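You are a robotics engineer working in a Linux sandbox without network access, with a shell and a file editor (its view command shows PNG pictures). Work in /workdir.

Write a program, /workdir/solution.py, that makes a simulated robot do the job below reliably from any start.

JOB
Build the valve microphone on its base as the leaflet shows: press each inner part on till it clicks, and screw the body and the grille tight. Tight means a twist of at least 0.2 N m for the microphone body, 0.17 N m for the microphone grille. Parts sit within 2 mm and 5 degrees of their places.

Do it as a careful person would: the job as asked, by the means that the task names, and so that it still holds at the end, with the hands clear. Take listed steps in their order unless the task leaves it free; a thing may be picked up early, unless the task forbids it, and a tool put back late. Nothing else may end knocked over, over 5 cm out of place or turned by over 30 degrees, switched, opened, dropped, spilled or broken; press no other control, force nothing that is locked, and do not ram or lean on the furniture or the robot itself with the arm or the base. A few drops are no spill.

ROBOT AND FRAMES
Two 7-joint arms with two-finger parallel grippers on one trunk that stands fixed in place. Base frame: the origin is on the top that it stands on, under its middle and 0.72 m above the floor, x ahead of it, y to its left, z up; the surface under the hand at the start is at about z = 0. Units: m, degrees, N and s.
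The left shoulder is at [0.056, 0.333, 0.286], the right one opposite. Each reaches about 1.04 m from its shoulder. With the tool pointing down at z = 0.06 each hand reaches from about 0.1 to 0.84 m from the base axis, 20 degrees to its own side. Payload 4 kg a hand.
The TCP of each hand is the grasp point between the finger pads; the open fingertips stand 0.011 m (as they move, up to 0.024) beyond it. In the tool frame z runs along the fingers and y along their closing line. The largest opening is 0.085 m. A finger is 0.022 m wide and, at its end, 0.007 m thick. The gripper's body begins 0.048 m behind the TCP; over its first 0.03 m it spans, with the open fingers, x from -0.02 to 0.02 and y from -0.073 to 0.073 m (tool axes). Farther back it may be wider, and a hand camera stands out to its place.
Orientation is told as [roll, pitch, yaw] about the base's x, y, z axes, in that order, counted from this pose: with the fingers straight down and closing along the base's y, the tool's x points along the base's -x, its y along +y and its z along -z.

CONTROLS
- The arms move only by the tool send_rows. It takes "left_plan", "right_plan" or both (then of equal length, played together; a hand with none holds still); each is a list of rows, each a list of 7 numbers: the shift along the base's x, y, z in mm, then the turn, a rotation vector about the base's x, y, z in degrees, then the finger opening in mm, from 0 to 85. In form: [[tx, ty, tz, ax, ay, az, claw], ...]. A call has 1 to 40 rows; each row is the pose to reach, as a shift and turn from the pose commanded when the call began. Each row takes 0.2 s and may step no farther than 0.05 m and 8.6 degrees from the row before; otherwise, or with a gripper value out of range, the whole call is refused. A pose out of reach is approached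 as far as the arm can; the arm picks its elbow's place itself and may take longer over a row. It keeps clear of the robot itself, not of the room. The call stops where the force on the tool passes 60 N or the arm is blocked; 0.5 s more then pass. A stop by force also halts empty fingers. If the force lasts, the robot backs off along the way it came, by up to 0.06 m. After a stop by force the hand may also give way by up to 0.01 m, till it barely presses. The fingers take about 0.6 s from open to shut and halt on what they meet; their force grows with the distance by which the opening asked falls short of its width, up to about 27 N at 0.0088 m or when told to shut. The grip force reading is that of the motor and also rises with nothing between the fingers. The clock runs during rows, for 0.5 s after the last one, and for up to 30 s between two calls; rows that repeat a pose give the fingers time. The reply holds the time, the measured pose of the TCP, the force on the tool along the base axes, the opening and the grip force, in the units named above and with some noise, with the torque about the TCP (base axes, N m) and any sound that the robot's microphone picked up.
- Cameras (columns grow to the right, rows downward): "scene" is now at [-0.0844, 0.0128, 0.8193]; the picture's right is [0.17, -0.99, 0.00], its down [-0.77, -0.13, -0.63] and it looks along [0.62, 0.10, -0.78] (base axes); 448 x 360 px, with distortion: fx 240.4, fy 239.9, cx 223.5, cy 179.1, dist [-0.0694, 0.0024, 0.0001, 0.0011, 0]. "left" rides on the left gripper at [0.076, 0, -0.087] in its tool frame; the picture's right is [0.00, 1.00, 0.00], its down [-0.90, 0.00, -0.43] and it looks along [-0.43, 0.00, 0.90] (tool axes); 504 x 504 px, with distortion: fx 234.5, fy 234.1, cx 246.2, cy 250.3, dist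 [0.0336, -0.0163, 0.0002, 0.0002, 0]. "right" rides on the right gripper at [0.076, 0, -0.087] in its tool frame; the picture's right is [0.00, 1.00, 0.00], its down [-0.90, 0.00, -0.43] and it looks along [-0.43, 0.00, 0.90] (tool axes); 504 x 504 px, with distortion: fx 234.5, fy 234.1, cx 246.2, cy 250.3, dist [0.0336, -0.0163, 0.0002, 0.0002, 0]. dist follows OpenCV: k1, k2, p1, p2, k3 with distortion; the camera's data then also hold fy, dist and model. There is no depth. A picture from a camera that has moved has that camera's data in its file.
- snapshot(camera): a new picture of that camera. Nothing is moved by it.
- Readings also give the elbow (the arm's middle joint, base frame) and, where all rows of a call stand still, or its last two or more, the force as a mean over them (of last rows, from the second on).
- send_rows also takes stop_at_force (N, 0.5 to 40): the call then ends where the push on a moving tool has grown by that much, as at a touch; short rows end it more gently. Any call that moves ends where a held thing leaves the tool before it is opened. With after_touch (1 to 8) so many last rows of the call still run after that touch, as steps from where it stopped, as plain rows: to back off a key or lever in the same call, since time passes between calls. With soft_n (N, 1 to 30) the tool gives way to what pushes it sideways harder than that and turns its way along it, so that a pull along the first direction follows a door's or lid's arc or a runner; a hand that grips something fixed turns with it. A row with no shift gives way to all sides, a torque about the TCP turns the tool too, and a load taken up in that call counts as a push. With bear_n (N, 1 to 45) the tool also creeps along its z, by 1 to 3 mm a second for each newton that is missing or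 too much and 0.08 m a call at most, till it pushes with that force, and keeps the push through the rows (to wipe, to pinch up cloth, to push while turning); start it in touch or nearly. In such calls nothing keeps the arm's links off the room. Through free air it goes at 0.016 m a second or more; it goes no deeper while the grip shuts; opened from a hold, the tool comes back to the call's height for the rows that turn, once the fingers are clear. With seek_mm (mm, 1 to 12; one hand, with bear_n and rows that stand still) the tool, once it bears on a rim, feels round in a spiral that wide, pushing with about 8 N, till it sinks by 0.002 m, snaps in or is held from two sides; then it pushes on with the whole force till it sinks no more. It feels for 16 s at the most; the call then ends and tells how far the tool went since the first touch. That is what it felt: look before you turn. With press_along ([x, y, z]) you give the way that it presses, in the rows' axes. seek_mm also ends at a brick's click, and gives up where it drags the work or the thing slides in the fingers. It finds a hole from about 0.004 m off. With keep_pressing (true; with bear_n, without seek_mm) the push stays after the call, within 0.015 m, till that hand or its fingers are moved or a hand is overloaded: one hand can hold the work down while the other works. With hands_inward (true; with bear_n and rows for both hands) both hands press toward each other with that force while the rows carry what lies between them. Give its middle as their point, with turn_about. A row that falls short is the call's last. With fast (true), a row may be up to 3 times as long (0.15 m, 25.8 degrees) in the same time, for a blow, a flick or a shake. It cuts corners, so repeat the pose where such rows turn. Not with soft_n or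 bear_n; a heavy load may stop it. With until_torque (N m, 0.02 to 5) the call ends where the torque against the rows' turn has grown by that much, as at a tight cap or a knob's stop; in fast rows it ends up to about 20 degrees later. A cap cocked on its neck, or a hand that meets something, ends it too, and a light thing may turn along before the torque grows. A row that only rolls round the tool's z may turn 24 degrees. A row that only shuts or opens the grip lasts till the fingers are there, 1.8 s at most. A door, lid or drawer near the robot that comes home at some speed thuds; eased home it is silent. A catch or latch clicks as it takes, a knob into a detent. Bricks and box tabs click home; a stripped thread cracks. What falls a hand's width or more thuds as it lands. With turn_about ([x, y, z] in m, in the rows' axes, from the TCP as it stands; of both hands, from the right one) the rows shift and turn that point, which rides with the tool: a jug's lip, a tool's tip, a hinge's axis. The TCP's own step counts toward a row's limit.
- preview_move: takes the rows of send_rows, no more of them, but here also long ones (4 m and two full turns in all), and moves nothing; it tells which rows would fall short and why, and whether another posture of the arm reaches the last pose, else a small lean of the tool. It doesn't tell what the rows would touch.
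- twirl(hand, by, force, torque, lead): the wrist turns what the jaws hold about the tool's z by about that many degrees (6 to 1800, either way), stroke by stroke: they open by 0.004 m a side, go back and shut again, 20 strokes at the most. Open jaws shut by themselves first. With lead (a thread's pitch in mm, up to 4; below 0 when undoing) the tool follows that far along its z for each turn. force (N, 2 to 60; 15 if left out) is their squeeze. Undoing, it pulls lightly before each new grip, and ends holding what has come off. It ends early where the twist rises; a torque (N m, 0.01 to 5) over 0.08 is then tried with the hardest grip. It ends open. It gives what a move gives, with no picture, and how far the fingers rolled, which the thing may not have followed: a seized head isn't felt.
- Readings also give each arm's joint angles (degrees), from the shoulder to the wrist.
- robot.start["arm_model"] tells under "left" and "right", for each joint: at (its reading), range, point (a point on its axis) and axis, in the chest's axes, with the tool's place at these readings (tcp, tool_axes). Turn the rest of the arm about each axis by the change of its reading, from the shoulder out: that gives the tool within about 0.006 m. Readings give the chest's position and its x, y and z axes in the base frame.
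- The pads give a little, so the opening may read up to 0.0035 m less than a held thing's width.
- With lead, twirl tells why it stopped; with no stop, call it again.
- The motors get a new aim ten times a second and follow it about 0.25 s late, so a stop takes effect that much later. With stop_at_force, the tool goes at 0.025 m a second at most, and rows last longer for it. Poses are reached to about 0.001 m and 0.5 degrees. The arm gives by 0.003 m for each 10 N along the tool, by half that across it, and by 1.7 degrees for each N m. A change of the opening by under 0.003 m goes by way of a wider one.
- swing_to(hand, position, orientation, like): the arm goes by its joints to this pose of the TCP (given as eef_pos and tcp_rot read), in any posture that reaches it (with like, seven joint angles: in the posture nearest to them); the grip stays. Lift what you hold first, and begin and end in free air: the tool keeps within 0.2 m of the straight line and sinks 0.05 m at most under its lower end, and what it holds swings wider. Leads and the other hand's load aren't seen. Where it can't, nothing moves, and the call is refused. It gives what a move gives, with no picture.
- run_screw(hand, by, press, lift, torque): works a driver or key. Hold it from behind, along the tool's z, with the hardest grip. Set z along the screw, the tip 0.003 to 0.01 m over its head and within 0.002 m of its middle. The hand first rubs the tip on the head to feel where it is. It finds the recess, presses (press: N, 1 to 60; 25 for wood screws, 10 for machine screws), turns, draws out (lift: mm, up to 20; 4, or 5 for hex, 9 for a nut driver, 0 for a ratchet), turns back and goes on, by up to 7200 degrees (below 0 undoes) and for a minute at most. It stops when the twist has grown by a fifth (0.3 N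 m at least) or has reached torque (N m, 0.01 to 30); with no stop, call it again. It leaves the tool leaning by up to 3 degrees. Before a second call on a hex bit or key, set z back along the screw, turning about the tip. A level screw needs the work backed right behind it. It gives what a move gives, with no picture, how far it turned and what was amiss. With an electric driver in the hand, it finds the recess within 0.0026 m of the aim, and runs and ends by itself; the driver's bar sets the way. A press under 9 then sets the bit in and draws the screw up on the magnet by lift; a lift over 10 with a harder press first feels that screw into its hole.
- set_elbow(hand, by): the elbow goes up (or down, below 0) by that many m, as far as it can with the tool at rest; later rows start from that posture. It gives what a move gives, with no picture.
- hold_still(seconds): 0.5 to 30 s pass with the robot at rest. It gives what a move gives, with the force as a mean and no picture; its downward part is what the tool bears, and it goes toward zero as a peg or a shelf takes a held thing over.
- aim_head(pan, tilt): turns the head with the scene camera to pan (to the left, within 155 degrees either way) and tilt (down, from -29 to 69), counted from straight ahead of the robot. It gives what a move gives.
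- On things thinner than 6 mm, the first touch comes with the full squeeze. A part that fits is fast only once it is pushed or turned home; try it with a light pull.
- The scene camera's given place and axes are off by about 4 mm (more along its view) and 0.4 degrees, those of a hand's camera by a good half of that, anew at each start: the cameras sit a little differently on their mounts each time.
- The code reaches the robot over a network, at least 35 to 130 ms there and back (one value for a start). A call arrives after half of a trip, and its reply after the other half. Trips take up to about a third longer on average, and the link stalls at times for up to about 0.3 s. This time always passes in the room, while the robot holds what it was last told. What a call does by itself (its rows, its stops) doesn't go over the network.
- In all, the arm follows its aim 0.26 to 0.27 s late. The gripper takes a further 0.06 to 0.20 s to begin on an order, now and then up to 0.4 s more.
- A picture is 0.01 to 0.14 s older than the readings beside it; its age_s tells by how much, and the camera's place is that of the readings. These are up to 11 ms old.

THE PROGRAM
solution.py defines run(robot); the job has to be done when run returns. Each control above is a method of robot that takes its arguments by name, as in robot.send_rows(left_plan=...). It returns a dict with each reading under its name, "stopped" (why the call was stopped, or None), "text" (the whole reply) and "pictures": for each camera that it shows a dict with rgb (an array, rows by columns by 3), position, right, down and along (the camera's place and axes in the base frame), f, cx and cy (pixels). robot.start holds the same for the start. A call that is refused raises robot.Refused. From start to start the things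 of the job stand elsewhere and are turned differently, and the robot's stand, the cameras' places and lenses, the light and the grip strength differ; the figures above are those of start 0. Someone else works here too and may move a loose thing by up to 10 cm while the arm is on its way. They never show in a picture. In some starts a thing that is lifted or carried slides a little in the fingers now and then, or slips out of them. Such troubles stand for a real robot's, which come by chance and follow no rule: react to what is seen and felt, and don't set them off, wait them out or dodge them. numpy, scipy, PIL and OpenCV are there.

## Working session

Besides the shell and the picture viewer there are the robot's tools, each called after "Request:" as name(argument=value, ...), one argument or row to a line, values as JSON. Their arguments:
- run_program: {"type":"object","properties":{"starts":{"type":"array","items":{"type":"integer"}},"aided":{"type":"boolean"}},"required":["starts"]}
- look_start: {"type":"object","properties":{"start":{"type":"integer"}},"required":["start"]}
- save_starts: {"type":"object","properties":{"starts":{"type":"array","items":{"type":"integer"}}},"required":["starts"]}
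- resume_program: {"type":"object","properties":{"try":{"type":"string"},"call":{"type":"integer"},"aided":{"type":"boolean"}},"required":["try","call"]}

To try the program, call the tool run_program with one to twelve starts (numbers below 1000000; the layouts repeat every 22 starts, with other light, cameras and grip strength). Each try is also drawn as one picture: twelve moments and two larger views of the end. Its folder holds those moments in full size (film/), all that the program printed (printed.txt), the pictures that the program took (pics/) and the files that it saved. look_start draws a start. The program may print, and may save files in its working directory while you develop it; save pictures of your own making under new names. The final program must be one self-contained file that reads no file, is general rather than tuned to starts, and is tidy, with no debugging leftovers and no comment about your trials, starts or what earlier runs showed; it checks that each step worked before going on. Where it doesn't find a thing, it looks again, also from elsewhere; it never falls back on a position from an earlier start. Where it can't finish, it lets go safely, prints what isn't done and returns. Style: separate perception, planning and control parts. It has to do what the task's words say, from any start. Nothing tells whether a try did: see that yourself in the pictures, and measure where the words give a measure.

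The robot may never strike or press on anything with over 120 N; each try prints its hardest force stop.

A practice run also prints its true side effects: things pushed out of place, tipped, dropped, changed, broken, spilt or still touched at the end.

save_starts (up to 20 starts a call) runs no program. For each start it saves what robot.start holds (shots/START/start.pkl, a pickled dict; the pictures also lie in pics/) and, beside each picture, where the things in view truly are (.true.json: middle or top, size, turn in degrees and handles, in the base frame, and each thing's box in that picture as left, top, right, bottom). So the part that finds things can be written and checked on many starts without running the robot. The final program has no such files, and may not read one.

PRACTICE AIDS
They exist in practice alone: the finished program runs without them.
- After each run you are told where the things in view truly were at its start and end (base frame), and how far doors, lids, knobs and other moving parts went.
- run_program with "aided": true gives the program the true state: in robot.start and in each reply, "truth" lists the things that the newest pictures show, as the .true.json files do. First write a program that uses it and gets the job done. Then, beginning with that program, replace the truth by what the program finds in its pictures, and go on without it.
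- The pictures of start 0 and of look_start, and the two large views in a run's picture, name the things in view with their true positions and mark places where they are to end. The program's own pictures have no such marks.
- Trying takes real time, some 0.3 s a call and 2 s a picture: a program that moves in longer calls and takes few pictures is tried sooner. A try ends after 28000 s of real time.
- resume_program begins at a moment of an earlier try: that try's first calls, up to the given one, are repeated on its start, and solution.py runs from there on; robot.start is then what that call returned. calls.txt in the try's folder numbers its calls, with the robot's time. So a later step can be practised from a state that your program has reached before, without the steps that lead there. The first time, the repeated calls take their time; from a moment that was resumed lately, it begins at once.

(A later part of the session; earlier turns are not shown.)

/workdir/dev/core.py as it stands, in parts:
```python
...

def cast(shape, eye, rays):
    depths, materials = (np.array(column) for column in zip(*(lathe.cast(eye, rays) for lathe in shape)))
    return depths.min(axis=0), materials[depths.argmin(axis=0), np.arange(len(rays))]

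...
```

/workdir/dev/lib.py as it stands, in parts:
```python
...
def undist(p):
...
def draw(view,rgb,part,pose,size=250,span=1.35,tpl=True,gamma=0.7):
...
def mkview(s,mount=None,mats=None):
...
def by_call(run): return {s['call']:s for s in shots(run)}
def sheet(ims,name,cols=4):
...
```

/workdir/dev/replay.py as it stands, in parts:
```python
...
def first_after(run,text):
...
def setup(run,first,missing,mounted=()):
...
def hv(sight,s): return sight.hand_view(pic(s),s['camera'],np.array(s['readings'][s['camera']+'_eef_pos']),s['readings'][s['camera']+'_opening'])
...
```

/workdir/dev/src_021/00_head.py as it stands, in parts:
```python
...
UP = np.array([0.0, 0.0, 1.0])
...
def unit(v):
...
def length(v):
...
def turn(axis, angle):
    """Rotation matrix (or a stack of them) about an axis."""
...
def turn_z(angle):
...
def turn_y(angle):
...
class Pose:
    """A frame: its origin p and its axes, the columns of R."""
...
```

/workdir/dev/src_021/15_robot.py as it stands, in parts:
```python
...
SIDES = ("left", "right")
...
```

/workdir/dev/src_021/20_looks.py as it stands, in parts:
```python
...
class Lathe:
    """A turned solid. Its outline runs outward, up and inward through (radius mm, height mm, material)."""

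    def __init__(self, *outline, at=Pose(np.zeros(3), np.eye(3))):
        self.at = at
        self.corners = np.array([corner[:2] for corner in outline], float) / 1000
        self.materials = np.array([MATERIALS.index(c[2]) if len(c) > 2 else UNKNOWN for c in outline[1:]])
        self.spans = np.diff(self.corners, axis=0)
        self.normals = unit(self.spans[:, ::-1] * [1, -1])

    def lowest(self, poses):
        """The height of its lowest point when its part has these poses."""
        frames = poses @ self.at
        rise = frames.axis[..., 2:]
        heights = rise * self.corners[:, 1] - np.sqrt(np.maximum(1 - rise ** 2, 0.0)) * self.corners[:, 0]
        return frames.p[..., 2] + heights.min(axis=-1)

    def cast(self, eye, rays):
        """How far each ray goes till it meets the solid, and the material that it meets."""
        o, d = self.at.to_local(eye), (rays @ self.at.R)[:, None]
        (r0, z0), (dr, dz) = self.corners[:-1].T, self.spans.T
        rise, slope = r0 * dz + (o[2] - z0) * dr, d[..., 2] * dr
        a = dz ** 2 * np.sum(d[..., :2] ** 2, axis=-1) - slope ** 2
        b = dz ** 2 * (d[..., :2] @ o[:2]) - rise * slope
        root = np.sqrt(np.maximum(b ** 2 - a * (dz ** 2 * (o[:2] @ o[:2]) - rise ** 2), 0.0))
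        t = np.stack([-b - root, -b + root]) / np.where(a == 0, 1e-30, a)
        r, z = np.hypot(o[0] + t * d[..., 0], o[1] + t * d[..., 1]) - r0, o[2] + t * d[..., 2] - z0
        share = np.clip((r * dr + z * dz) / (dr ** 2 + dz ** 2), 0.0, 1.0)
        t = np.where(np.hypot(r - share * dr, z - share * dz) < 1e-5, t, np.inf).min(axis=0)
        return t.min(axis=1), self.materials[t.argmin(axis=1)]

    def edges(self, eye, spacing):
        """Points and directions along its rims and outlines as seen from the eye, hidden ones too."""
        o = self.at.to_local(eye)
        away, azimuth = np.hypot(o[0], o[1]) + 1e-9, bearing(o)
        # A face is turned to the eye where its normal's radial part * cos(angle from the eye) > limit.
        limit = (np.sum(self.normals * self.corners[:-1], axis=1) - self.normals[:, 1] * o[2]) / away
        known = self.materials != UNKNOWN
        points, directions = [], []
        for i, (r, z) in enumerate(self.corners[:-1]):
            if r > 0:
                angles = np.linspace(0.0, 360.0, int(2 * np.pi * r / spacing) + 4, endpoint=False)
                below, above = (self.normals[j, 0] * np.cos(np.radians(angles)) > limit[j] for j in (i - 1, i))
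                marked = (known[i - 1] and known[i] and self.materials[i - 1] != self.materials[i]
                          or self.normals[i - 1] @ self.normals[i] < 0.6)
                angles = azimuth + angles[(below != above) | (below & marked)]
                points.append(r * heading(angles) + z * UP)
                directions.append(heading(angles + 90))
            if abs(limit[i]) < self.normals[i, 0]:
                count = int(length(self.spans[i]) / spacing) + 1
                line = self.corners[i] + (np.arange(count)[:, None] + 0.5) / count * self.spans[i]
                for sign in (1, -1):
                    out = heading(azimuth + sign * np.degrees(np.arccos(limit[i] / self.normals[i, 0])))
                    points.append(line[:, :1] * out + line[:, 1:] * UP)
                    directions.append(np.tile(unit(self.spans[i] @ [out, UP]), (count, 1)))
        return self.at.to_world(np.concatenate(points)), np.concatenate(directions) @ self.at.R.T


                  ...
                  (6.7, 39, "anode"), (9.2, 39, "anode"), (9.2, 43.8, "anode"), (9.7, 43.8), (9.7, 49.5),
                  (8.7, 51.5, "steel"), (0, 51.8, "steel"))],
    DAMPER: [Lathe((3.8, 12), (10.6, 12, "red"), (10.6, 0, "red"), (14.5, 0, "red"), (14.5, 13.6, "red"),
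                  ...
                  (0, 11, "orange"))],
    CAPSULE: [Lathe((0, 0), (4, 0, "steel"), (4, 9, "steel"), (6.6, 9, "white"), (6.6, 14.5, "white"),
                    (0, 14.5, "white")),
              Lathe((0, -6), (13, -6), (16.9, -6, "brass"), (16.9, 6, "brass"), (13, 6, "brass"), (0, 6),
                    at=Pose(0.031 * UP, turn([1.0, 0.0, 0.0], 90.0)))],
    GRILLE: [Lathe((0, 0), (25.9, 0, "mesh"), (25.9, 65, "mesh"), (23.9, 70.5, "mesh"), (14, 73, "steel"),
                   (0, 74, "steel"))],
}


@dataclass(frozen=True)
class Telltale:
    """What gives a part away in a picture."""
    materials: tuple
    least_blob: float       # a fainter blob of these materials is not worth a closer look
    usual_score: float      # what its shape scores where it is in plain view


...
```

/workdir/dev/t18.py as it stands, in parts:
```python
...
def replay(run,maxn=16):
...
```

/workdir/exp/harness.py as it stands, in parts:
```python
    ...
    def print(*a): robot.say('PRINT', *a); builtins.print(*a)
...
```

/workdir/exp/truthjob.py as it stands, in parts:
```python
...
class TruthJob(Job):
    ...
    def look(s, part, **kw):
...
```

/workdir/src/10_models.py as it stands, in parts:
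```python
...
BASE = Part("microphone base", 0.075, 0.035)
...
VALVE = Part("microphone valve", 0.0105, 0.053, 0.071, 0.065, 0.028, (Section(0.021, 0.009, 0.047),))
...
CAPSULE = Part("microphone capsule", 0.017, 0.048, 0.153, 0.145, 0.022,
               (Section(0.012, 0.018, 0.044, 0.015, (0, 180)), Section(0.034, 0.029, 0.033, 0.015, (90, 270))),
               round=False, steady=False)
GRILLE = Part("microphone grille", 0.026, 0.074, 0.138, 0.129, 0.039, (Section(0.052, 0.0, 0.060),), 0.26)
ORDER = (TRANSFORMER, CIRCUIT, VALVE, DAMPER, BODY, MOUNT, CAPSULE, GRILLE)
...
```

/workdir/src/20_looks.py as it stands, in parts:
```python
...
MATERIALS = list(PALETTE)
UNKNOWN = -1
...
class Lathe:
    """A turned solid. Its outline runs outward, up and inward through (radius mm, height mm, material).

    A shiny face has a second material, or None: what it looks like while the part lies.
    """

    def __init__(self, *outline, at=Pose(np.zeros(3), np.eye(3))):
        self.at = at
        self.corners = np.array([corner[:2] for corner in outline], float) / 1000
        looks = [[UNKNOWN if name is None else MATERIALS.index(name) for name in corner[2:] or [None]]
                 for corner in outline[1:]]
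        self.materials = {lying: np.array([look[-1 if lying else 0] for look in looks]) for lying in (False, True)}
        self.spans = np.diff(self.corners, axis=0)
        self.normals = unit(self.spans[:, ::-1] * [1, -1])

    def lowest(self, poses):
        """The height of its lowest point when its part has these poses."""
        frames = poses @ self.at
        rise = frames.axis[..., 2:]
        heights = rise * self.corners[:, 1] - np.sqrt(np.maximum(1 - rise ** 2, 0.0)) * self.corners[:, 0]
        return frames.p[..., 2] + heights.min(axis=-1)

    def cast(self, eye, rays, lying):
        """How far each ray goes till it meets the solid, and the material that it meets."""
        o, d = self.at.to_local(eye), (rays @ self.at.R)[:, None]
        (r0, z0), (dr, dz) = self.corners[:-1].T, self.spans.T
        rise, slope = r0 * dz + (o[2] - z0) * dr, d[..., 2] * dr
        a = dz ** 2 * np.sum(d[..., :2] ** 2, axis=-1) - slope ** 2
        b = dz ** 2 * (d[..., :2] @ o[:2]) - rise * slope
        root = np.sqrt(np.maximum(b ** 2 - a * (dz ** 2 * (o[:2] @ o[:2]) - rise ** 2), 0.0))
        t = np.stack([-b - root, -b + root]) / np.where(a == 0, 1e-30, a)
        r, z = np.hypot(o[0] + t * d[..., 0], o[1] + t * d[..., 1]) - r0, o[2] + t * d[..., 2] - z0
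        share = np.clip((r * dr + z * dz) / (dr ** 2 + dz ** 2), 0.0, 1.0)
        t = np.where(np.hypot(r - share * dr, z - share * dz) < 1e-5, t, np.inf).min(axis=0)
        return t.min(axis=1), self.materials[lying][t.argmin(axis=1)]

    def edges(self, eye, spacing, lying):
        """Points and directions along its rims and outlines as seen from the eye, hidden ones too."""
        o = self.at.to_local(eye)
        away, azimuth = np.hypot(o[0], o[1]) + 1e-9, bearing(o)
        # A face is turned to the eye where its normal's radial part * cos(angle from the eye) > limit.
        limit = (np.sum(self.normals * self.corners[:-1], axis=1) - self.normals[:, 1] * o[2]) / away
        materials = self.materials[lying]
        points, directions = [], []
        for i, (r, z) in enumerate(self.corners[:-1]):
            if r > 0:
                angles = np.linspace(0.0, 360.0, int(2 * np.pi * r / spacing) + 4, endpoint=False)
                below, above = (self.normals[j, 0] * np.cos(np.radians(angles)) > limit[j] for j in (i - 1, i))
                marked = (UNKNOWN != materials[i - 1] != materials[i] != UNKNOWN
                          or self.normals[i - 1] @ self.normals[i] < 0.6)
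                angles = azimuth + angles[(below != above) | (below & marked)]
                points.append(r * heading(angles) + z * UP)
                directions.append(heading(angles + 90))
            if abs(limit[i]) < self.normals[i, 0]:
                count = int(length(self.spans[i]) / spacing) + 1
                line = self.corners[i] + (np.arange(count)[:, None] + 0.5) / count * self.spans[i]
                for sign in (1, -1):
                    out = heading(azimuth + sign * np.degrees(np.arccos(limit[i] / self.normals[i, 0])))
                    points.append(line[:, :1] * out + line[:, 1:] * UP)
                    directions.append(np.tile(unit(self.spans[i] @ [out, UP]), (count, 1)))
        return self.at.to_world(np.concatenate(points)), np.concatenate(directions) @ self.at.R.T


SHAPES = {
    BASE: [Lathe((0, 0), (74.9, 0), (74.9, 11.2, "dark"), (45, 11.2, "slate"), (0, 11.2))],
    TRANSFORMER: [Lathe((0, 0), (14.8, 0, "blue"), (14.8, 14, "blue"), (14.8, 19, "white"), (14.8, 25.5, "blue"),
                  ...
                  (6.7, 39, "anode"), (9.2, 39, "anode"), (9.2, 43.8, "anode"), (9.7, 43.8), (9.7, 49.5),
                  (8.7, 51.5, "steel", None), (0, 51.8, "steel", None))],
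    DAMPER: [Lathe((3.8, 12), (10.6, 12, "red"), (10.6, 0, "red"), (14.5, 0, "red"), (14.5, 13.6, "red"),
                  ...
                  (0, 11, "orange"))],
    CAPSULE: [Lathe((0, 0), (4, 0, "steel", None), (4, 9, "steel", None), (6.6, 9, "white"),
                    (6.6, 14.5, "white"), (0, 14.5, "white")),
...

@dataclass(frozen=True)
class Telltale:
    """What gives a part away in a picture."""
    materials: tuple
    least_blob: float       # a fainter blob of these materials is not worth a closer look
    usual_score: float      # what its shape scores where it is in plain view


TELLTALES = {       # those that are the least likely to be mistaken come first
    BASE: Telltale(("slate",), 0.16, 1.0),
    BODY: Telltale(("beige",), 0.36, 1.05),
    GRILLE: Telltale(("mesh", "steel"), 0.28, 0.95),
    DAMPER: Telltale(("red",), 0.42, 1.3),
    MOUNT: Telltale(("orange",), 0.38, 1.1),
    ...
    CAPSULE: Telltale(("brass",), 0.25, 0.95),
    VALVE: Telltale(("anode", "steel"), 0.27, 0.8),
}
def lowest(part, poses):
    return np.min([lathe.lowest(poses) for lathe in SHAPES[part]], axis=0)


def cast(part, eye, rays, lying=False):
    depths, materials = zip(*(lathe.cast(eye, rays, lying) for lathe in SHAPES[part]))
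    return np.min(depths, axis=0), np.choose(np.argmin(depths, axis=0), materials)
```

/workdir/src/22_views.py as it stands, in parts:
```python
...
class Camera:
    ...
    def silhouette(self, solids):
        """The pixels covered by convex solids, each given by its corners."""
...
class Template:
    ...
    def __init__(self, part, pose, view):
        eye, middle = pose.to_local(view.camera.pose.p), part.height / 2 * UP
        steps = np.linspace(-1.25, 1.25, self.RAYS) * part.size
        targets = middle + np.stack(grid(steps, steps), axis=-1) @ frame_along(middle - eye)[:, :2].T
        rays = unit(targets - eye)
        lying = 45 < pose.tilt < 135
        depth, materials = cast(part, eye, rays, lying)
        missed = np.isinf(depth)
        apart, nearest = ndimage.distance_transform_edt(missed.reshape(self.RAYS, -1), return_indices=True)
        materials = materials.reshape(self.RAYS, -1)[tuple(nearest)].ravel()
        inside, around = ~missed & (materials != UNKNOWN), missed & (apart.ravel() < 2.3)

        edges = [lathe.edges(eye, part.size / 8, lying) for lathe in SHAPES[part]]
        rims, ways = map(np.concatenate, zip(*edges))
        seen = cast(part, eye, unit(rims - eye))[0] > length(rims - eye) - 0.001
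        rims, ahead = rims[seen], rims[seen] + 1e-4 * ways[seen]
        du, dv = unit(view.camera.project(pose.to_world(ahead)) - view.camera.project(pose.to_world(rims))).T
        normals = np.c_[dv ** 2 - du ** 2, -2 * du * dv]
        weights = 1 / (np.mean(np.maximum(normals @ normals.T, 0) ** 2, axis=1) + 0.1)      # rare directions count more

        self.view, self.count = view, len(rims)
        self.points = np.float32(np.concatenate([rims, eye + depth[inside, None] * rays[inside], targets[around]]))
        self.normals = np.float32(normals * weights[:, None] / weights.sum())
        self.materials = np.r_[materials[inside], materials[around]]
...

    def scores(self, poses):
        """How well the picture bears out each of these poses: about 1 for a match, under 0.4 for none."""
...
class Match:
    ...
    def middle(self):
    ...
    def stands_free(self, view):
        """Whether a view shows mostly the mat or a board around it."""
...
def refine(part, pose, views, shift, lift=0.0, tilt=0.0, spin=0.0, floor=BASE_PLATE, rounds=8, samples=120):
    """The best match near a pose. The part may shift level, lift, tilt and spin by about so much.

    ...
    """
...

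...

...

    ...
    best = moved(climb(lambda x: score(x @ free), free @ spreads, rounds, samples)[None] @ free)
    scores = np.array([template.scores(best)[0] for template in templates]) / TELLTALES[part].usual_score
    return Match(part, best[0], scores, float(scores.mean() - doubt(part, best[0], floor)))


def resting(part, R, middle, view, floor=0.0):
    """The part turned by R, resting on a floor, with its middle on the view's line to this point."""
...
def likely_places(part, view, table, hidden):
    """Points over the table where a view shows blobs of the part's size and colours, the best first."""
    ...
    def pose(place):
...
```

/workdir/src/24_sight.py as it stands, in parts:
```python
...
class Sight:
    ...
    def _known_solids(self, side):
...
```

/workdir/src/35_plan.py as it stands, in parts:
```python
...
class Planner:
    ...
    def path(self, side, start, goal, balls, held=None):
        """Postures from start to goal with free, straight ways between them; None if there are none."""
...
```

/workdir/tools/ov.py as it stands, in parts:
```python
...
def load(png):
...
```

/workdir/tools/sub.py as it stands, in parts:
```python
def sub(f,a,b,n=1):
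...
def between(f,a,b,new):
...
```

View /workdir/view/drops.png

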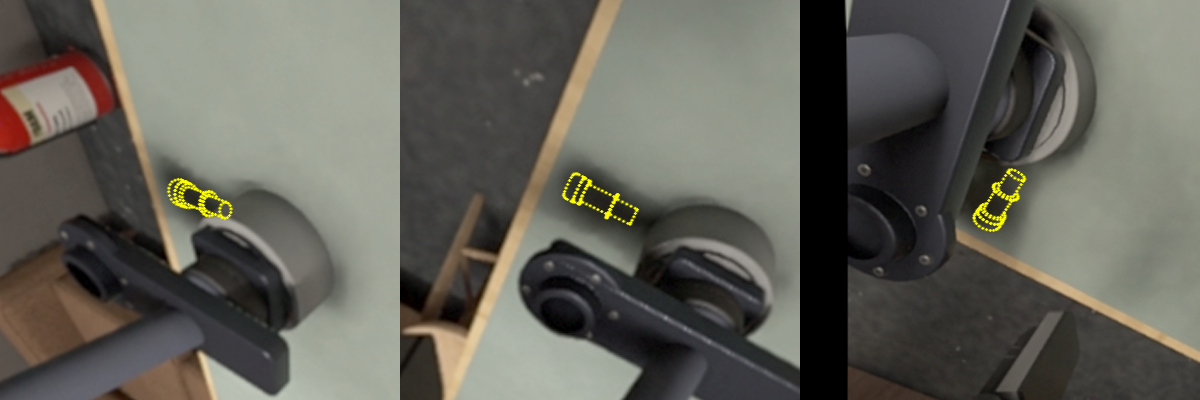

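```bash
cd /workdir && rm -rf dev/src_023 && cp -r src dev/src_023 && python3 - <<'E'
import sys; sys.path.insert(0,'tools')
from sub import sub, between
sub('20_looks.py','''    """A turned solid. Its outline runs outward, up and inward through (radius mm, height mm, material).

    A shiny face has a second material, or None: what it looks like while the part lies.
    """

    def __init__(self, *outline, at=Pose(np.zeros(3), np.eye(3))):
        self.at = at
        self.corners = np.array([corner[:2] for corner in outline], float) / 1000
        looks = [[UNKNOWN if name is None else MATERIALS.index(name) for name in corner[2:] or [None]]
                 for corner in outline[1:]]
        self.materials = {lying: np.array([look[-1 if lying else 0] for look in looks]) for lying in (False, True)}
''','''    """A turned solid. Its outline runs outward, up and inward through (radius mm, height mm, material)."""

    def __init__(self, *outline, at=Pose(np.zeros(3), np.eye(3)), clear=False):
        self.at, self.clear = at, clear
        self.corners = np.array([corner[:2] for corner in outline], float) / 1000
        self.materials = np.array([MATERIALS.index(corner[2]) if corner[2:] else UNKNOWN for corner in outline[1:]])
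''')
sub('20_looks.py','def cast(self, eye, rays, lying):','def cast(self, eye, rays):')
sub('20_looks.py','self.materials[lying][t.argmin(axis=1)]','self.materials[t.argmin(axis=1)]')
sub('20_looks.py','def edges(self, eye, spacing, lying):','def edges(self, eye, spacing):')
sub('20_looks.py','''        materials = self.materials[lying]
        points, directions = [], []''','''        points, directions = [], []''')
sub('20_looks.py','UNKNOWN != materials[i - 1] != materials[i] != UNKNOWN','UNKNOWN != self.materials[i - 1] != self.materials[i] != UNKNOWN')
sub('20_looks.py','(8.7, 51.5, "steel", None), (0, 51.8, "steel", None))],','(8.7, 51.5, "steel"), (0, 51.8, "steel"))],')
between('20_looks.py','    CAPSULE: [Lathe((0, 0), (4, 0','\n\n@dataclass(frozen=True)\nclass Telltale','''    CAPSULE: [Lathe((0, 0), (4, 0, "steel"), (4, 9, "steel"), (6.6, 9, "white"), (6.6, 14.5, "white"),
                    (0, 14.5, "white")), CAPSULE_DISC],
    GRILLE: [Lathe((0, 0), (25.9, 0, "mesh"), (25.9, 17, "mesh"), (25.9, 65, "mesh"), (23.9, 70.5, "mesh"),
                   (14, 73, "steel"), (0, 74, "steel"))],
}
LYING_SHAPES = {        # glass and bright metal look different from the side
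    **SHAPES,
    VALVE: [Lathe((0, 0), (6, 0), (6, 17, "anode"), (9.2, 17, "anode"), (9.2, 17.6), (6.7, 17.6, "beige"),
                  (6.7, 39, "anode"), (9.2, 39, "anode"), (9.2, 43.8, "anode"), (9.7, 43.8), (9.7, 49.5),
                  (8.7, 51.5), (0, 51.8))],
    CAPSULE: [Lathe((0, 0), (4, 0), (4, 9), (6.6, 9, "white"), (6.6, 14.5, "white"), (0, 14.5, "white")),
              CAPSULE_DISC],
    GRILLE: [Lathe((0, 0), (25.9, 0), (25.9, 17, "nickel"), (25.9, 65, "steel"), (23.9, 70.5, "steel"), (14, 73),
                   (0, 74))],
}
''')
sub('20_looks.py','SHAPES = {\n    BASE','''CAPSULE_DISC = Lathe((0, -6), (13, -6), (16.9, -6, "brass"), (16.9, 6, "brass"), (13, 6, "brass"), (0, 6),
                     at=Pose(0.031 * UP, turn([1.0, 0.0, 0.0], 90.0)))
SHAPES = {
    BASE''')
sub('20_looks.py','for lathe in SHAPES[part]], axis=0)','for lathe in LYING_SHAPES[part]], axis=0)')
sub('20_looks.py','''def cast(part, eye, rays, lying=False):
    depths, materials = zip(*(lathe.cast(eye, rays, lying) for lathe in SHAPES[part]))''','''def cast(shape, eye, rays):
    depths, materials = zip(*(lathe.cast(eye, rays) for lathe in shape if not lathe.clear))''')
sub('22_views.py','''        lying = 45 < pose.tilt < 135
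        depth, materials = cast(part, eye, rays, lying)''','''        shape = (LYING_SHAPES if 45 < pose.tilt < 135 else SHAPES)[part]
        depth, materials = cast(shape, eye, rays)''')
sub('22_views.py','''        edges = [lathe.edges(eye, part.size / 8, lying) for lathe in SHAPES[part]]
        rims, ways = map(np.concatenate, zip(*edges))
        seen = cast(part, eye''','''        rims, ways = map(np.concatenate, zip(*(lathe.edges(eye, part.size / 8) for lathe in shape)))
        seen = cast(shape, eye''')
E
cat tools/sub.py; sed -n 88,140p src/20_looks.py; grep -n "cast(" src/*.py
```

```text
def sub(f,a,b,n=1):
    f='/workdir/src/'+f if '/' not in f else f
    s=open(f).read(); assert s.count(a)>=1,(f,a); assert n==0 or s.count(a)==1,('many',f,a); open(f,'w').write(s.replace(a,b))
def between(f,a,b,new):
    f='/workdir/src/'+f if '/' not in f else f
    s=open(f).read(); assert s.count(a)==1,(f,a); i=s.index(a); j=s.index(b,i) if b else len(s); open(f,'w').write(s[:i]+new+s[j:])
                marked = (UNKNOWN != self.materials[i - 1] != self.materials[i] != UNKNOWN
                          or self.normals[i - 1] @ self.normals[i] < 0.6)
                angles = azimuth + angles[(below != above) | (below & marked)]
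                points.append(r * heading(angles) + z * UP)
                directions.append(heading(angles + 90))
            if abs(limit[i]) < self.normals[i, 0]:
                count = int(length(self.spans[i]) / spacing) + 1
                line = self.corners[i] + (np.arange(count)[:, None] + 0.5) / count * self.spans[i]
                for sign in (1, -1):
                    out = heading(azimuth + sign * np.degrees(np.arccos(limit[i] / self.normals[i, 0])))
                    points.append(line[:, :1] * out + line[:, 1:] * UP)
                    directions.append(np.tile(unit(self.spans[i] @ [out, UP]), (count, 1)))
        return self.at.to_world(np.concatenate(points)), np.concatenate(directions) @ self.at.R.T


CAPSULE_DISC = Lathe((0, -6), (13, -6), (16.9, -6, "brass"), (16.9, 6, "brass"), (13, 6, "brass"), (0, 6),
                     at=Pose(0.031 * UP, turn([1.0, 0.0, 0.0], 90.0)))
SHAPES = {
    BASE: [Lathe((0, 0), (74.9, 0), (74.9, 11.2, "dark"), (45, 11.2, "slate"), (0, 11.2))],
    TRANSFORMER: [Lathe((0, 0), (14.8, 0, "blue"), (14.8, 14, "blue"), (14.8, 19, "white"), (14.8, 25.5, "blue"),
                        (4.8, 25.5, "blue"), (4.8, 31.8, "white"), (0, 31.8, "white"))],
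    CIRCUIT: [Lathe((0, 8.3), (5, 8.3), (5, 0, "dark"), (8.5, 0, "dark"), (8.5, 8.3, "dark"), (20.5, 8.3, "green"),
                    (20.5, 9.8, "green"), (11.4, 9.8, "green"), (11.4, 19.7, "white"), (7.2, 19.7, "white"),
                    (7.2, 9.8, "white"), (0, 9.8, "green"))],
    VALVE: [Lathe((0, 0), (6, 0), (6, 17, "anode"), (9.2, 17, "anode"), (9.2, 17.6), (6.7, 17.6, "beige"),
                  (6.7, 39, "anode"), (9.2, 39, "anode"), (9.2, 43.8, "anode"), (9.7, 43.8), (9.7, 49.5),
                  (8.7, 51.5, "steel"), (0, 51.8, "steel"))],
    DAMPER: [Lathe((3.8, 12), (10.6, 12, "red"), (10.6, 0, "red"), (14.5, 0, "red"), (14.5, 13.6, "red"),
                   (3.8, 13.6, "red"), (3.8, 12, "red"))],
    BODY: [Lathe((22, 0), (26, 0, "beige"), (26, 103, "beige"), (22, 103, "beige"), (22, 113, "brass"),
                 (18, 113, "beige"), (18, 103, "beige"), (22, 103, "beige"), (22, 0, "beige"))],
    MOUNT: [Lathe((0, 0), (17.5, 0, "orange"), (17.5, 6, "orange"), (20.4, 6, "orange"), (20.4, 9.8, "orange"),
                  (9.5, 9.8, "orange"), (9.5, 21, "orange"), (5, 21, "orange"), (5, 11, "orange"),
                  (0, 11, "orange"))],
    CAPSULE: [Lathe((0, 0), (4, 0, "steel"), (4, 9, "steel"), (6.6, 9, "white"), (6.6, 14.5, "white"),
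                    (0, 14.5, "white")), CAPSULE_DISC],
    GRILLE: [Lathe((0, 0), (25.9, 0, "mesh"), (25.9, 17, "mesh"), (25.9, 65, "mesh"), (23.9, 70.5, "mesh"),
                   (14, 73, "steel"), (0, 74, "steel"))],
}
LYING_SHAPES = {        # glass and bright metal look different from the side
    **SHAPES,
    VALVE: [Lathe((0, 0), (6, 0), (6, 17, "anode"), (9.2, 17, "anode"), (9.2, 17.6), (6.7, 17.6, "beige"),
                  (6.7, 39, "anode"), (9.2, 39, "anode"), (9.2, 43.8, "anode"), (9.7, 43.8), (9.7, 49.5),
                  (8.7, 51.5), (0, 51.8))],
    CAPSULE: [Lathe((0, 0), (4, 0), (4, 9), (6.6, 9, "white"), (6.6, 14.5, "white"), (0, 14.5, "white")),
              CAPSULE_DISC],
    GRILLE: [Lathe((0, 0), (25.9, 0), (25.9, 17, "nickel"), (25.9, 65, "steel"), (23.9, 70.5, "steel"), (14, 73),
                   (0, 74))],
}


@dataclass(frozen=True)
class Telltale:
src/20_looks.py:63:    def cast(self, eye, rays):
src/20_looks.py:164:def cast(shape, eye, rays):
src/20_looks.py:165:    depths, materials = zip(*(lathe.cast(eye, rays) for lathe in shape if not lathe.clear))
src/22_views.py:132:        depth, materials = cast(shape, eye, rays)
src/22_views.py:139:        seen = cast(shape, eye, unit(rims - eye))[0] > length(rims - eye) - 0.001
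```

```bash
cd /workdir && free -g | head -2; cat > dev/t57.py <<'E'
exec(open('/workdir/dev/replay.py').read())
import multiprocessing as mp
D=pickle.load(open('dev/lying_valves.pkl','rb')); POS=[]
for run,pose,L in D:
    pose=Pose(*pose); mats={s:[] for s in SIDES}
    for s,m in L[:10]:
        v=mkview(s,Pose(*m),mats[s['camera']]); v.colours=None; POS.append((run,v,pose))
NEG=[]
for run,txt,step in (('runs/023_start177','TESTDROP',4),('runs/021_start159','TESTDROP microphone valve',6),('runs/022_start168','TESTDROP microphone valve',6)):
    sight,S,T=setup(run,first_after(run,txt),[VALVE],ORDER[:2]); c=np.array([p for r,v,p in POS if r==run][0].p); k=0
    for s in [s for s in S if s['tag']=='search'][::step][:22]:
        v=hv(sight,s); v.colours=None
        for p in likely_places(VALVE,v,sight.world.table,v.camera.silhouette(sight._known_solids(v.side)))[:4]:
            if length((p-c)[:2])>0.07 and length(v.sight(p))<0.68: NEG.append((run,v,p,s['call'])); k+=1
    print(run,k)
print(len(POS),len(NEG))
G=Lathe((0,7.5),(10.3,7.5),(10.3,49),(0,49),clear=True)
exec(open('/workdir/dev/cands.py').read())
def pos(a):
    name,i=a; LYING_SHAPES[VALVE]=CANDS[name]; run,v,pose=POS[i]; fl=0.015
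    m=refine(VALVE,refine(VALVE,pose,[v],0.002,0.001,3,floor=fl,rounds=5).pose,[v],0.001,0.001,2,floor=fl)
    R=turn_z(180.)@pose.R; rp=Pose(VALVE.middle(pose)-R[:,2]*VALVE.height/2,R)
    r=refine(VALVE,refine(VALVE,rp,[v],0.004,0.001,3,floor=fl,rounds=5).pose,[v],0.001,0.001,2,floor=fl)
    e=m.middle-VALVE.middle(pose); sg=unit(v.sight(m.middle))
    return m.score,r.score,length(e-sg*(e@sg))*1000
def neg(a):
    name,i=a; LYING_SHAPES[VALVE]=CANDS[name]; run,v,p,c=NEG[i]
    ms=[refine(VALVE,resting(VALVE,turn_z(30.*k)@turn_y(90.),p,v,0.002),[v],0.011,0.003,rounds=4,samples=56) for k in range(12)]
    for keep,sh,an in ((3,0.003,12),(1,0.001,3)): ms=[refine(VALVE,m.pose,[v],sh,sh,an) for m in sorted(ms,key=lambda m:-m.score)[:keep]]
    return ms[0].score if ms[0].stands_free(v) else np.nan
with mp.Pool(2) as P:
    for name in (sys.argv[1:] or CANDS):
        a=np.array(P.map(pos,[(name,i) for i in range(len(POS))])); n=np.array(P.map(neg,[(name,i) for i in range(len(NEG))])); n=n[~np.isnan(n)]
        plate=np.array(['159' in r for r,_,_ in POS]); s=a[~plate,0]
        print('%-10s pos %s plate %s | rev margin %s wrong %d | err %s | neg(%d) %s | auc %.3f'%(name,np.percentile(s,[5,25,50,90]),np.percentile(a[plate,0],[10,50]),np.percentile(a[:,0]-a[:,1],[10,50]),(a[:,0]<a[:,1]).sum(),np.percentile(a[:,2],[50,90]),len(n),np.percentile(n,[50,90,97,100]),(s[:,None]>n).mean()),flush=True)
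E
cat > dev/cands.py <<'E'
CANDS={'old':LYING_SHAPES[VALVE],
'inner+G':[Lathe((0,0),(6,0),(6,17),(6.7,17),(6.7,39,'slate'),(6.7,43.8),(9.9,43.8),(9.9,49.5,'steel'),(7,53),(0,53.5)),G],
'outer':[Lathe((0,7.5),(10.3,7.5),(10.3,17),(10.3,39,'anode'),(10.3,43.5),(10.3,49,'steel'),(7,53),(0,53.5))],
'mica+G':[Lathe((0,0),(6,0),(6,17),(9.2,17),(9.2,17.6),(6.7,17.6,'beige'),(6.7,39,'slate'),(9.2,39),(9.2,39.6),(0,39.6)),Lathe((0,43.8),(9.9,43.8),(9.9,49.5,'steel'),(7,53),(0,53.5)),G],
'nopins+G':[Lathe((0,17.3),(6.7,17.3),(6.7,39,'slate'),(0,39)),Lathe((0,43.8),(10.1,43.8),(10.1,49.5,'steel'),(7,53),(0,53.5)),G],
}
E
time python3 dev/t57.py
```

```text
               total        used        free      shared  buff/cache   available
Mem:               3           0           3           0           0           3
runs/023_start177 39
runs/021_start159 24Traceback (most recent call last):
  File "/workdir/dev/t57.py", line 10, in <module>
    sight,S,T=setup(run,first_after(run,txt),[VALVE],ORDER[:2]); c=np.array([p for r,v,p in POS if r==run][0].p); k=0
                        ~~~~~~~~~~~^^^^^^^^^
  File "<string>", line 3, in first_after
IndexError: list index out of range

real	0m51.506s
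user	0m44.819s
sys	0m1.994s
```

```bash
cd /workdir && grep -n "TESTDROP\|PRINT" runs/022_start168/log.txt; sed -i "s/('runs\/022_start168','TESTDROP microphone valve',6)/('runs\/022_start168','valve slipped',3)/" dev/t57.py; time python3 dev/t57.py
```

```text
80:# TESTDROP output transformer [0.73, 0.06, 0.124]
84:# PRINT Trying again: the output transformer slipped out of the fingers.
345:# TESTDROP round circuit board [0.722, 0.33, 0.087]
349:# PRINT Trying again: the round circuit board slipped out of the fingers.
381:# PRINT Trying again: the fingers met something on their way to the round circuit board.
713:# TESTDROP valve damper [0.591, 0.239, 0.181]
717:# PRINT Trying again: the valve damper slipped out of the fingers.
860:# TESTDROP capsule mount [0.53, 0.244, 0.246]
864:# PRINT Trying again: the capsule mount slipped out of the fingers.
1033:# PRINT The microphone is built.
runs/023_start177 39
runs/021_start159 24Traceback (most recent call last):
  File "/workdir/dev/t57.py", line 10, in <module>
    sight,S,T=setup(run,first_after(run,txt),[VALVE],ORDER[:2]); c=np.array([p for r,v,p in POS if r==run][0].p); k=0
                        ~~~~~~~~~~~^^^^^^^^^
  File "<string>", line 3, in first_after
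IndexError: list index out of range

real	0m41.395s
user	0m39.703s
sys	0m1.684s
```

```bash
cd /workdir && sed -i "s/'valve slipped',3)/'TESTDROP round',2)/" dev/t57.py; time python3 dev/t57.py
```

```text
runs/023_start177 39
runs/021_start159 24
runs/022_start168 39
79 102
old        pos [0.53 0.61 0.74 0.93] plate [0.51 0.58] | rev margin [0.04 0.13] wrong 6 | err [1.46 3.06] | neg(44) [0.54 0.72 0.77 1.04] | auc 0.844
inner+G    pos [0.66 0.75 0.81 0.92] plate [0.71 0.75] | rev margin [0.03 0.16] wrong 4 | err [1.1  2.49] | neg(38) [0.35 0.84 0.92 0.97] | auc 0.845
outer      pos [0.79 0.89 0.99 1.16] plate [0.67 0.77] | rev margin [-0.1   0.12] wrong 21 | err [1.43 3.26] | neg(42) [0.71 0.99 1.03 1.18] | auc 0.879
mica+G     pos [0.65 0.73 0.82 0.93] plate [0.65 0.74] | rev margin [0.03 0.14] wrong 3 | err [1.02 1.93] | neg(40) [0.35 0.79 0.83 0.86] | auc 0.899
nopins+G   pos [0.66 0.73 0.82 0.89] plate [0.54 0.67] | rev margin [0.04 0.14] wrong 3 | err [1.11 2.87] | neg(44) [0.38 0.79 0.83 0.83] | auc 0.897
real	2m14.998s
user	3m36.236s
sys	0m1.791s
```

```bash
cd /workdir && python3 - <<'E'
s=open('dev/t57.py').read()
s=s.replace("return ms[0].score if ms[0].stands_free(v) else np.nan","return (ms[0].score if ms[0].stands_free(v) else np.nan),ms[0].pose.p,ms[0].pose.R")
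s=s.replace("n=np.array(P.map(neg,[(name,i) for i in range(len(NEG))])); n=n[~np.isnan(n)]","""N=P.map(neg,[(name,i) for i in range(len(NEG))]); n=np.array([x[0] for x in N]); LYING_SHAPES[VALVE]=CANDS[name]; ims=[]
        for i in np.argsort(-np.nan_to_num(n))[:12]:
            run,v,p,c=NEG[i]; im=draw(v,undist(pic(by_call(run)[c])),VALVE,Pose(*N[i][1:]),200,2.2); cv2.putText(im,'%s %d %.2f'%(run[-3:],c,n[i]),(2,12),0,0.45,(0,255,255)); ims.append(im)
        sheet(ims,'view/drops.png',6); n=n[~np.isnan(n)]""")
open('dev/t57.py','w').write(s)
E
python3 dev/t57.py mica+G
```

```text
runs/023_start177 39
runs/021_start159 24
runs/022_start168 39
79 102
mica+G     pos [0.65 0.73 0.82 0.93] plate [0.65 0.74] | rev margin [0.03 0.14] wrong 3 | err [1.02 1.93] | neg(40) [0.35 0.79 0.83 0.86] | auc 0.899
```

View /workdir/view/drops.png

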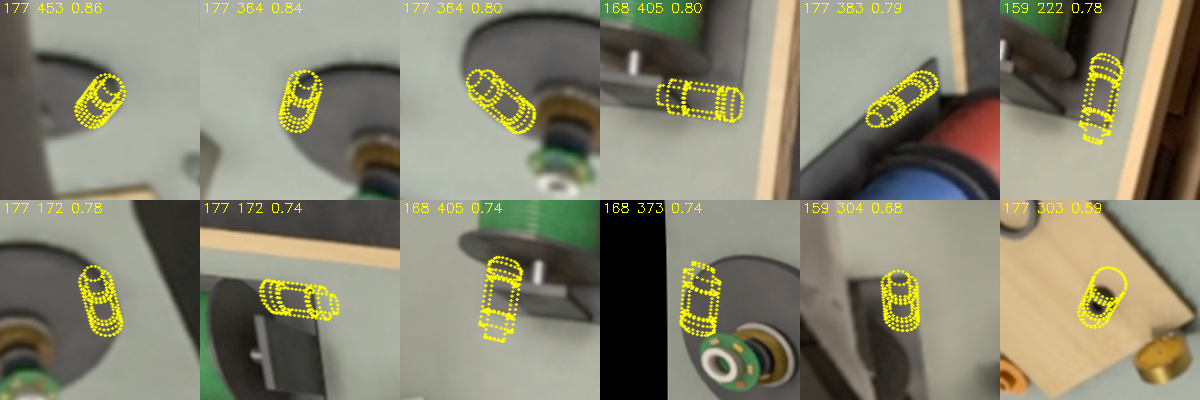

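```bash
cd /workdir && cat > dev/cands.py <<'E'
def mk(pins,mica,anode,dome,top,gap=None,glass=G):
    f=lambda m:(m,) if m else ()
    L=[Lathe((0,0),(6,0,*f(pins)),(6,17,*f(pins)),(9.2,17,*f(mica)),(9.2,17.6),(6.7,17.6,*f(mica)),(6.7,39,anode),(9.2,39,*f(mica)),(9.2,39.6),(0,39.6,*f(mica))),Lathe((0,43.8),(9.9,43.8),(9.9,49.5,dome),(7,53,*f(top)),(0,53.5,*f(top))),glass]
    return L
G2=Lathe((0,7.5),(10.3,7.5),(10.3,44),(0,44),clear=True)
CANDS={
'n.m.s.n.n':mk('nickel','mesh','slate','nickel','nickel'),
'm.m.s.m.m':mk('mesh','mesh','slate','mesh','mesh'),
'm.m.s.s.m':mk('mesh','mesh','slate','steel','mesh'),
'm.m.a.s.m':mk('mesh','mesh','anode','steel','mesh'),
'm.m.s.w.m':mk('mesh','mesh','slate','white','mesh'),
'm.-.s.m.-':mk('mesh',None,'slate','mesh',None),
'm.m.d.m.m':mk('mesh','mesh','dark','mesh','mesh'),
}
E
time python3 dev/t57.py
```

```text
runs/023_start177 39
runs/021_start159 24
runs/022_start168 39
79 102
n.m.s.n.n  pos [0.5  0.62 0.68 0.79] plate [0.45 0.51] | rev margin [0.04 0.12] wrong 1 | err [0.9  1.92] | neg(41) [0.25 0.38 0.45 0.48] | auc 0.998
m.m.s.m.m  pos [0.52 0.6  0.71 0.83] plate [0.35 0.51] | rev margin [0.03 0.1 ] wrong 3 | err [1.1  2.12] | neg(45) [0.33 0.48 0.52 0.53] | auc 0.994
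m.m.s.s.m  pos [0.55 0.64 0.72 0.83] plate [0.41 0.55] | rev margin [0.05 0.14] wrong 2 | err [1.12 2.19] | neg(45) [0.36 0.47 0.52 0.55] | auc 0.995
m.m.a.s.m  pos [0.56 0.65 0.71 0.86] plate [0.4  0.54] | rev margin [0.06 0.14] wrong 2 | err [1.39 2.95] | neg(43) [0.39 0.49 0.54 0.6 ] | auc 0.994
m.m.s.w.m  pos [0.53 0.62 0.7  0.82] plate [0.4  0.53] | rev margin [0.05 0.13] wrong 1 | err [1.12 2.19] | neg(43) [0.34 0.47 0.51 0.54] | auc 0.995
m.-.s.m.-  pos [0.54 0.65 0.72 0.85] plate [0.39 0.54] | rev margin [0.01 0.1 ] wrong 8 | err [1.05 2.23] | neg(42) [0.36 0.56 0.71 0.74] | auc 0.960
m.m.d.m.m  pos [0.49 0.6  0.7  0.84] plate [0.35 0.45] | rev margin [0.03 0.1 ] wrong 5 | err [1.3  2.69] | neg(45) [0.39 0.5  0.52 0.54] | auc 0.982
real	3m17.206s
user	5m34.594s
sys	0m1.874s
```

```bash
cd /workdir && python3 - <<'E'
import sys; sys.path.insert(0,'tools')
from sub import sub, between
sub('20_looks.py','''    VALVE: [Lathe((0, 0), (6, 0), (6, 17, "anode"), (9.2, 17, "anode"), (9.2, 17.6), (6.7, 17.6, "beige"),
                  (6.7, 39, "anode"), (9.2, 39, "anode"), (9.2, 43.8, "anode"), (9.7, 43.8), (9.7, 49.5),
                  (8.7, 51.5), (0, 51.8))],
''','''    VALVE: [Lathe((0, 0), (6, 0, "nickel"), (6, 17, "nickel"), (9.2, 17, "mesh"), (9.2, 17.6), (6.7, 17.6, "mesh"),
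                  (6.7, 39, "slate"), (9.2, 39, "mesh"), (9.2, 39.6), (0, 39.6, "mesh")),
            Lathe((0, 43.8), (9.9, 43.8), (9.9, 49.5, "steel"), (7, 53, "nickel"), (0, 53.5, "nickel")),
            Lathe((0, 7.5), (10.3, 7.5), (10.3, 49), (0, 49), clear=True)],
''')
sub('20_looks.py','''    usual_score: float      # what its shape scores where it is in plain view
''','''    usual_score: float      # what its shape scores where it is in plain view
    lying_share: float = 1.0        # how much of that it scores while it lies
''')
sub('20_looks.py','Telltale(("anode", "steel"), 0.27, 0.8)','Telltale(("anode", "steel"), 0.27, 0.8, 0.8)')
sub('22_views.py','''        shape = (LYING_SHAPES if 45 < pose.tilt < 135 else SHAPES)[part]
''','''        lying = 45 < pose.tilt < 135
        shape = LYING_SHAPES[part] if lying else SHAPES[part]
''')
sub('22_views.py','''        self.view, self.count = view, len(rims)
''','''        self.view, self.count = view, len(rims)
        self.usual_score = TELLTALES[part].usual_score * (TELLTALES[part].lying_share if lying else 1.0)
''')
sub('22_views.py','''np.array([template.scores(best)[0] for template in templates]) / TELLTALES[part].usual_score''','''np.array([template.scores(best)[0] / template.usual_score for template in templates])''')
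E
cat > dev/cands.py <<'E'
CANDS={'new':LYING_SHAPES[VALVE]}
E
python3 dev/t57.py; python3 dev/t52.py
```

```text
runs/023_start177 39
runs/021_start159 24
runs/022_start168 39
79 102
new        pos [0.64 0.79 0.85 0.99] plate [0.57 0.68] | rev margin [0.02 0.16] wrong 3 | err [0.98 2.06] | neg(37) [0.36 0.51 0.62 0.64] | auc 0.996
16
120 d=0.40 score 0.69 err [-1.4 -1.2  1.1] tilt 90/90 ax [-1.  -0.1 -0. ] rank [3] of 7 off [ 9.38 -8.11] -> 0.69 err [-1.3 -1.2  0.7] tilt 90/90 ax [-0.99 -0.11 -0.  ]
132 d=0.30 score 0.81 err [-5.3  1.6  2.4] tilt 101/90 ax [ 0.98 -0.05 -0.19] rank [2] of 6 off [-14.62   6.89] -> 0.81 err [-5.2  1.6  2.4] tilt 101/90 ax [ 0.98 -0.05 -0.19]
146 d=0.33 score 0.64 err [-1.  -0.6 -1.5] tilt 90/90 ax [-0.99 -0.14 -0.  ] rank [2] of 4 off [-11.62 -14.11] -> 0.64 err [-1.  -0.7 -1.4] tilt 90/90 ax [-0.99 -0.14  0.  ]
377 d=0.49 score 0.76 err [-1.6  0.3 -1.6] tilt 90/90 ax [-1.    0.02  0.  ] rank [5] of 11 off [-14.62   3.89] -> 0.77 err [-1.6  0.3 -1.6] tilt 90/90 ax [-1.    0.01  0.  ]
397 d=0.38 score 0.56 err [ 0.  -1.8 -1.6] tilt 90/90 ax [-0.99 -0.14 -0.  ] rank [0] of 3 off [ -2.62 -20.11] -> 0.56 err [-0.7 -2.  -1.6] tilt 90/90 ax [-0.99 -0.12 -0.  ]
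462 d=0.26 score 0.83 err [-0.9  0.5 -1.5] tilt 90/90 ax [-1.   -0.02  0.  ] rank [0] of 5 off [-11.62   0.89] -> 0.83 err [-0.9  0.5 -1.5] tilt 90/90 ax [-1.   -0.02  0.  ]
464 d=0.29 score 0.77 err [-0.6  0.8 -1.5] tilt 90/90 ax [-1.  0. -0.] rank [2] of 6 off [  0.38 -11.11] -> 0.78 err [-0.7  0.8 -1.5] tilt 90/90 ax [-1.  0. -0.]
466 d=0.29 score 0.85 err [-0.6  0.7 -1.6] tilt 90/90 ax [-1.    0.01  0.  ] rank [1] of 2 off [-14.62   6.89] -> 0.85 err [-0.6  0.7 -1.5] tilt 90/90 ax [-1.    0.02  0.  ]
472 d=0.44 score 0.84 err [-8.8  0.9  2.1] tilt 90/90 ax [ 1.    0.04 -0.  ] rank [2] of 5 off [-17.62   3.89] -> 0.84 err [-7.5  0.6  0.8] tilt 90/90 ax [ 1.    0.04 -0.  ]
474 d=0.27 score 0.90 err [-0.5  0.8 -1.5] tilt 90/90 ax [-1.   -0.04 -0.  ] rank [2] of 5 off [-5.62  3.89] -> 0.90 err [-0.5  0.8 -1.6] tilt 90/90 ax [-1.   -0.04  0.  ]
647 d=0.30 score 0.71 err [-1.2 -0.3 -1.6] tilt 90/90 ax [-0.99 -0.13  0.  ] rank [2] of 4 off [ -8.62 -11.11] -> 0.71 err [-1.2 -0.3 -1.6] tilt 90/90 ax [-0.99 -0.13  0.  ]
649 d=0.51 score 0.98 err [6.7 0.5 3. ] tilt 75/90 ax [-0.95 -0.16  0.26] rank [1] of 4 off [-20.62  -5.11] -> 0.98 err [6.5 0.4 2.9] tilt 75/90 ax [-0.95 -0.16  0.26]
659 d=0.41 score 0.66 err [-0.7  1.  -1.5] tilt 90/90 ax [-1.   -0.08  0.  ] rank [6] of 8 off [ 12.38 -11.11] -> 0.66 err [-0.8  1.1 -1.6] tilt 90/90 ax [-1.   -0.07  0.  ]
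667 d=0.28 score 0.98 err [-1.   0.4 -1.6] tilt 90/90 ax [-1.   -0.03 -0.  ] rank [1] of 5 off [-5.62  3.89] -> 0.97 err [-1.   0.4 -1.6] tilt 90/90 ax [-1.   -0.03 -0.  ]
669 d=0.37 score 0.84 err [-2.8 -3.6  3. ] tilt 90/90 ax [-1.   -0.09 -0.  ] rank [2] of 6 off [-14.62 -11.11] -> 0.84 err [-2.7 -3.4  2.8] tilt 90/90 ax [-1.   -0.09 -0.  ]
673 d=0.37 score 0.81 err [-0.5  0.8 -1.7] tilt 90/90 ax [-1.   -0.03  0.  ] rank [0] of 2 off [-2.62  3.89] -> 0.82 err [-0.5  0.9 -1.6] tilt 90/90 ax [-1.   -0.03 -0.  ]
```

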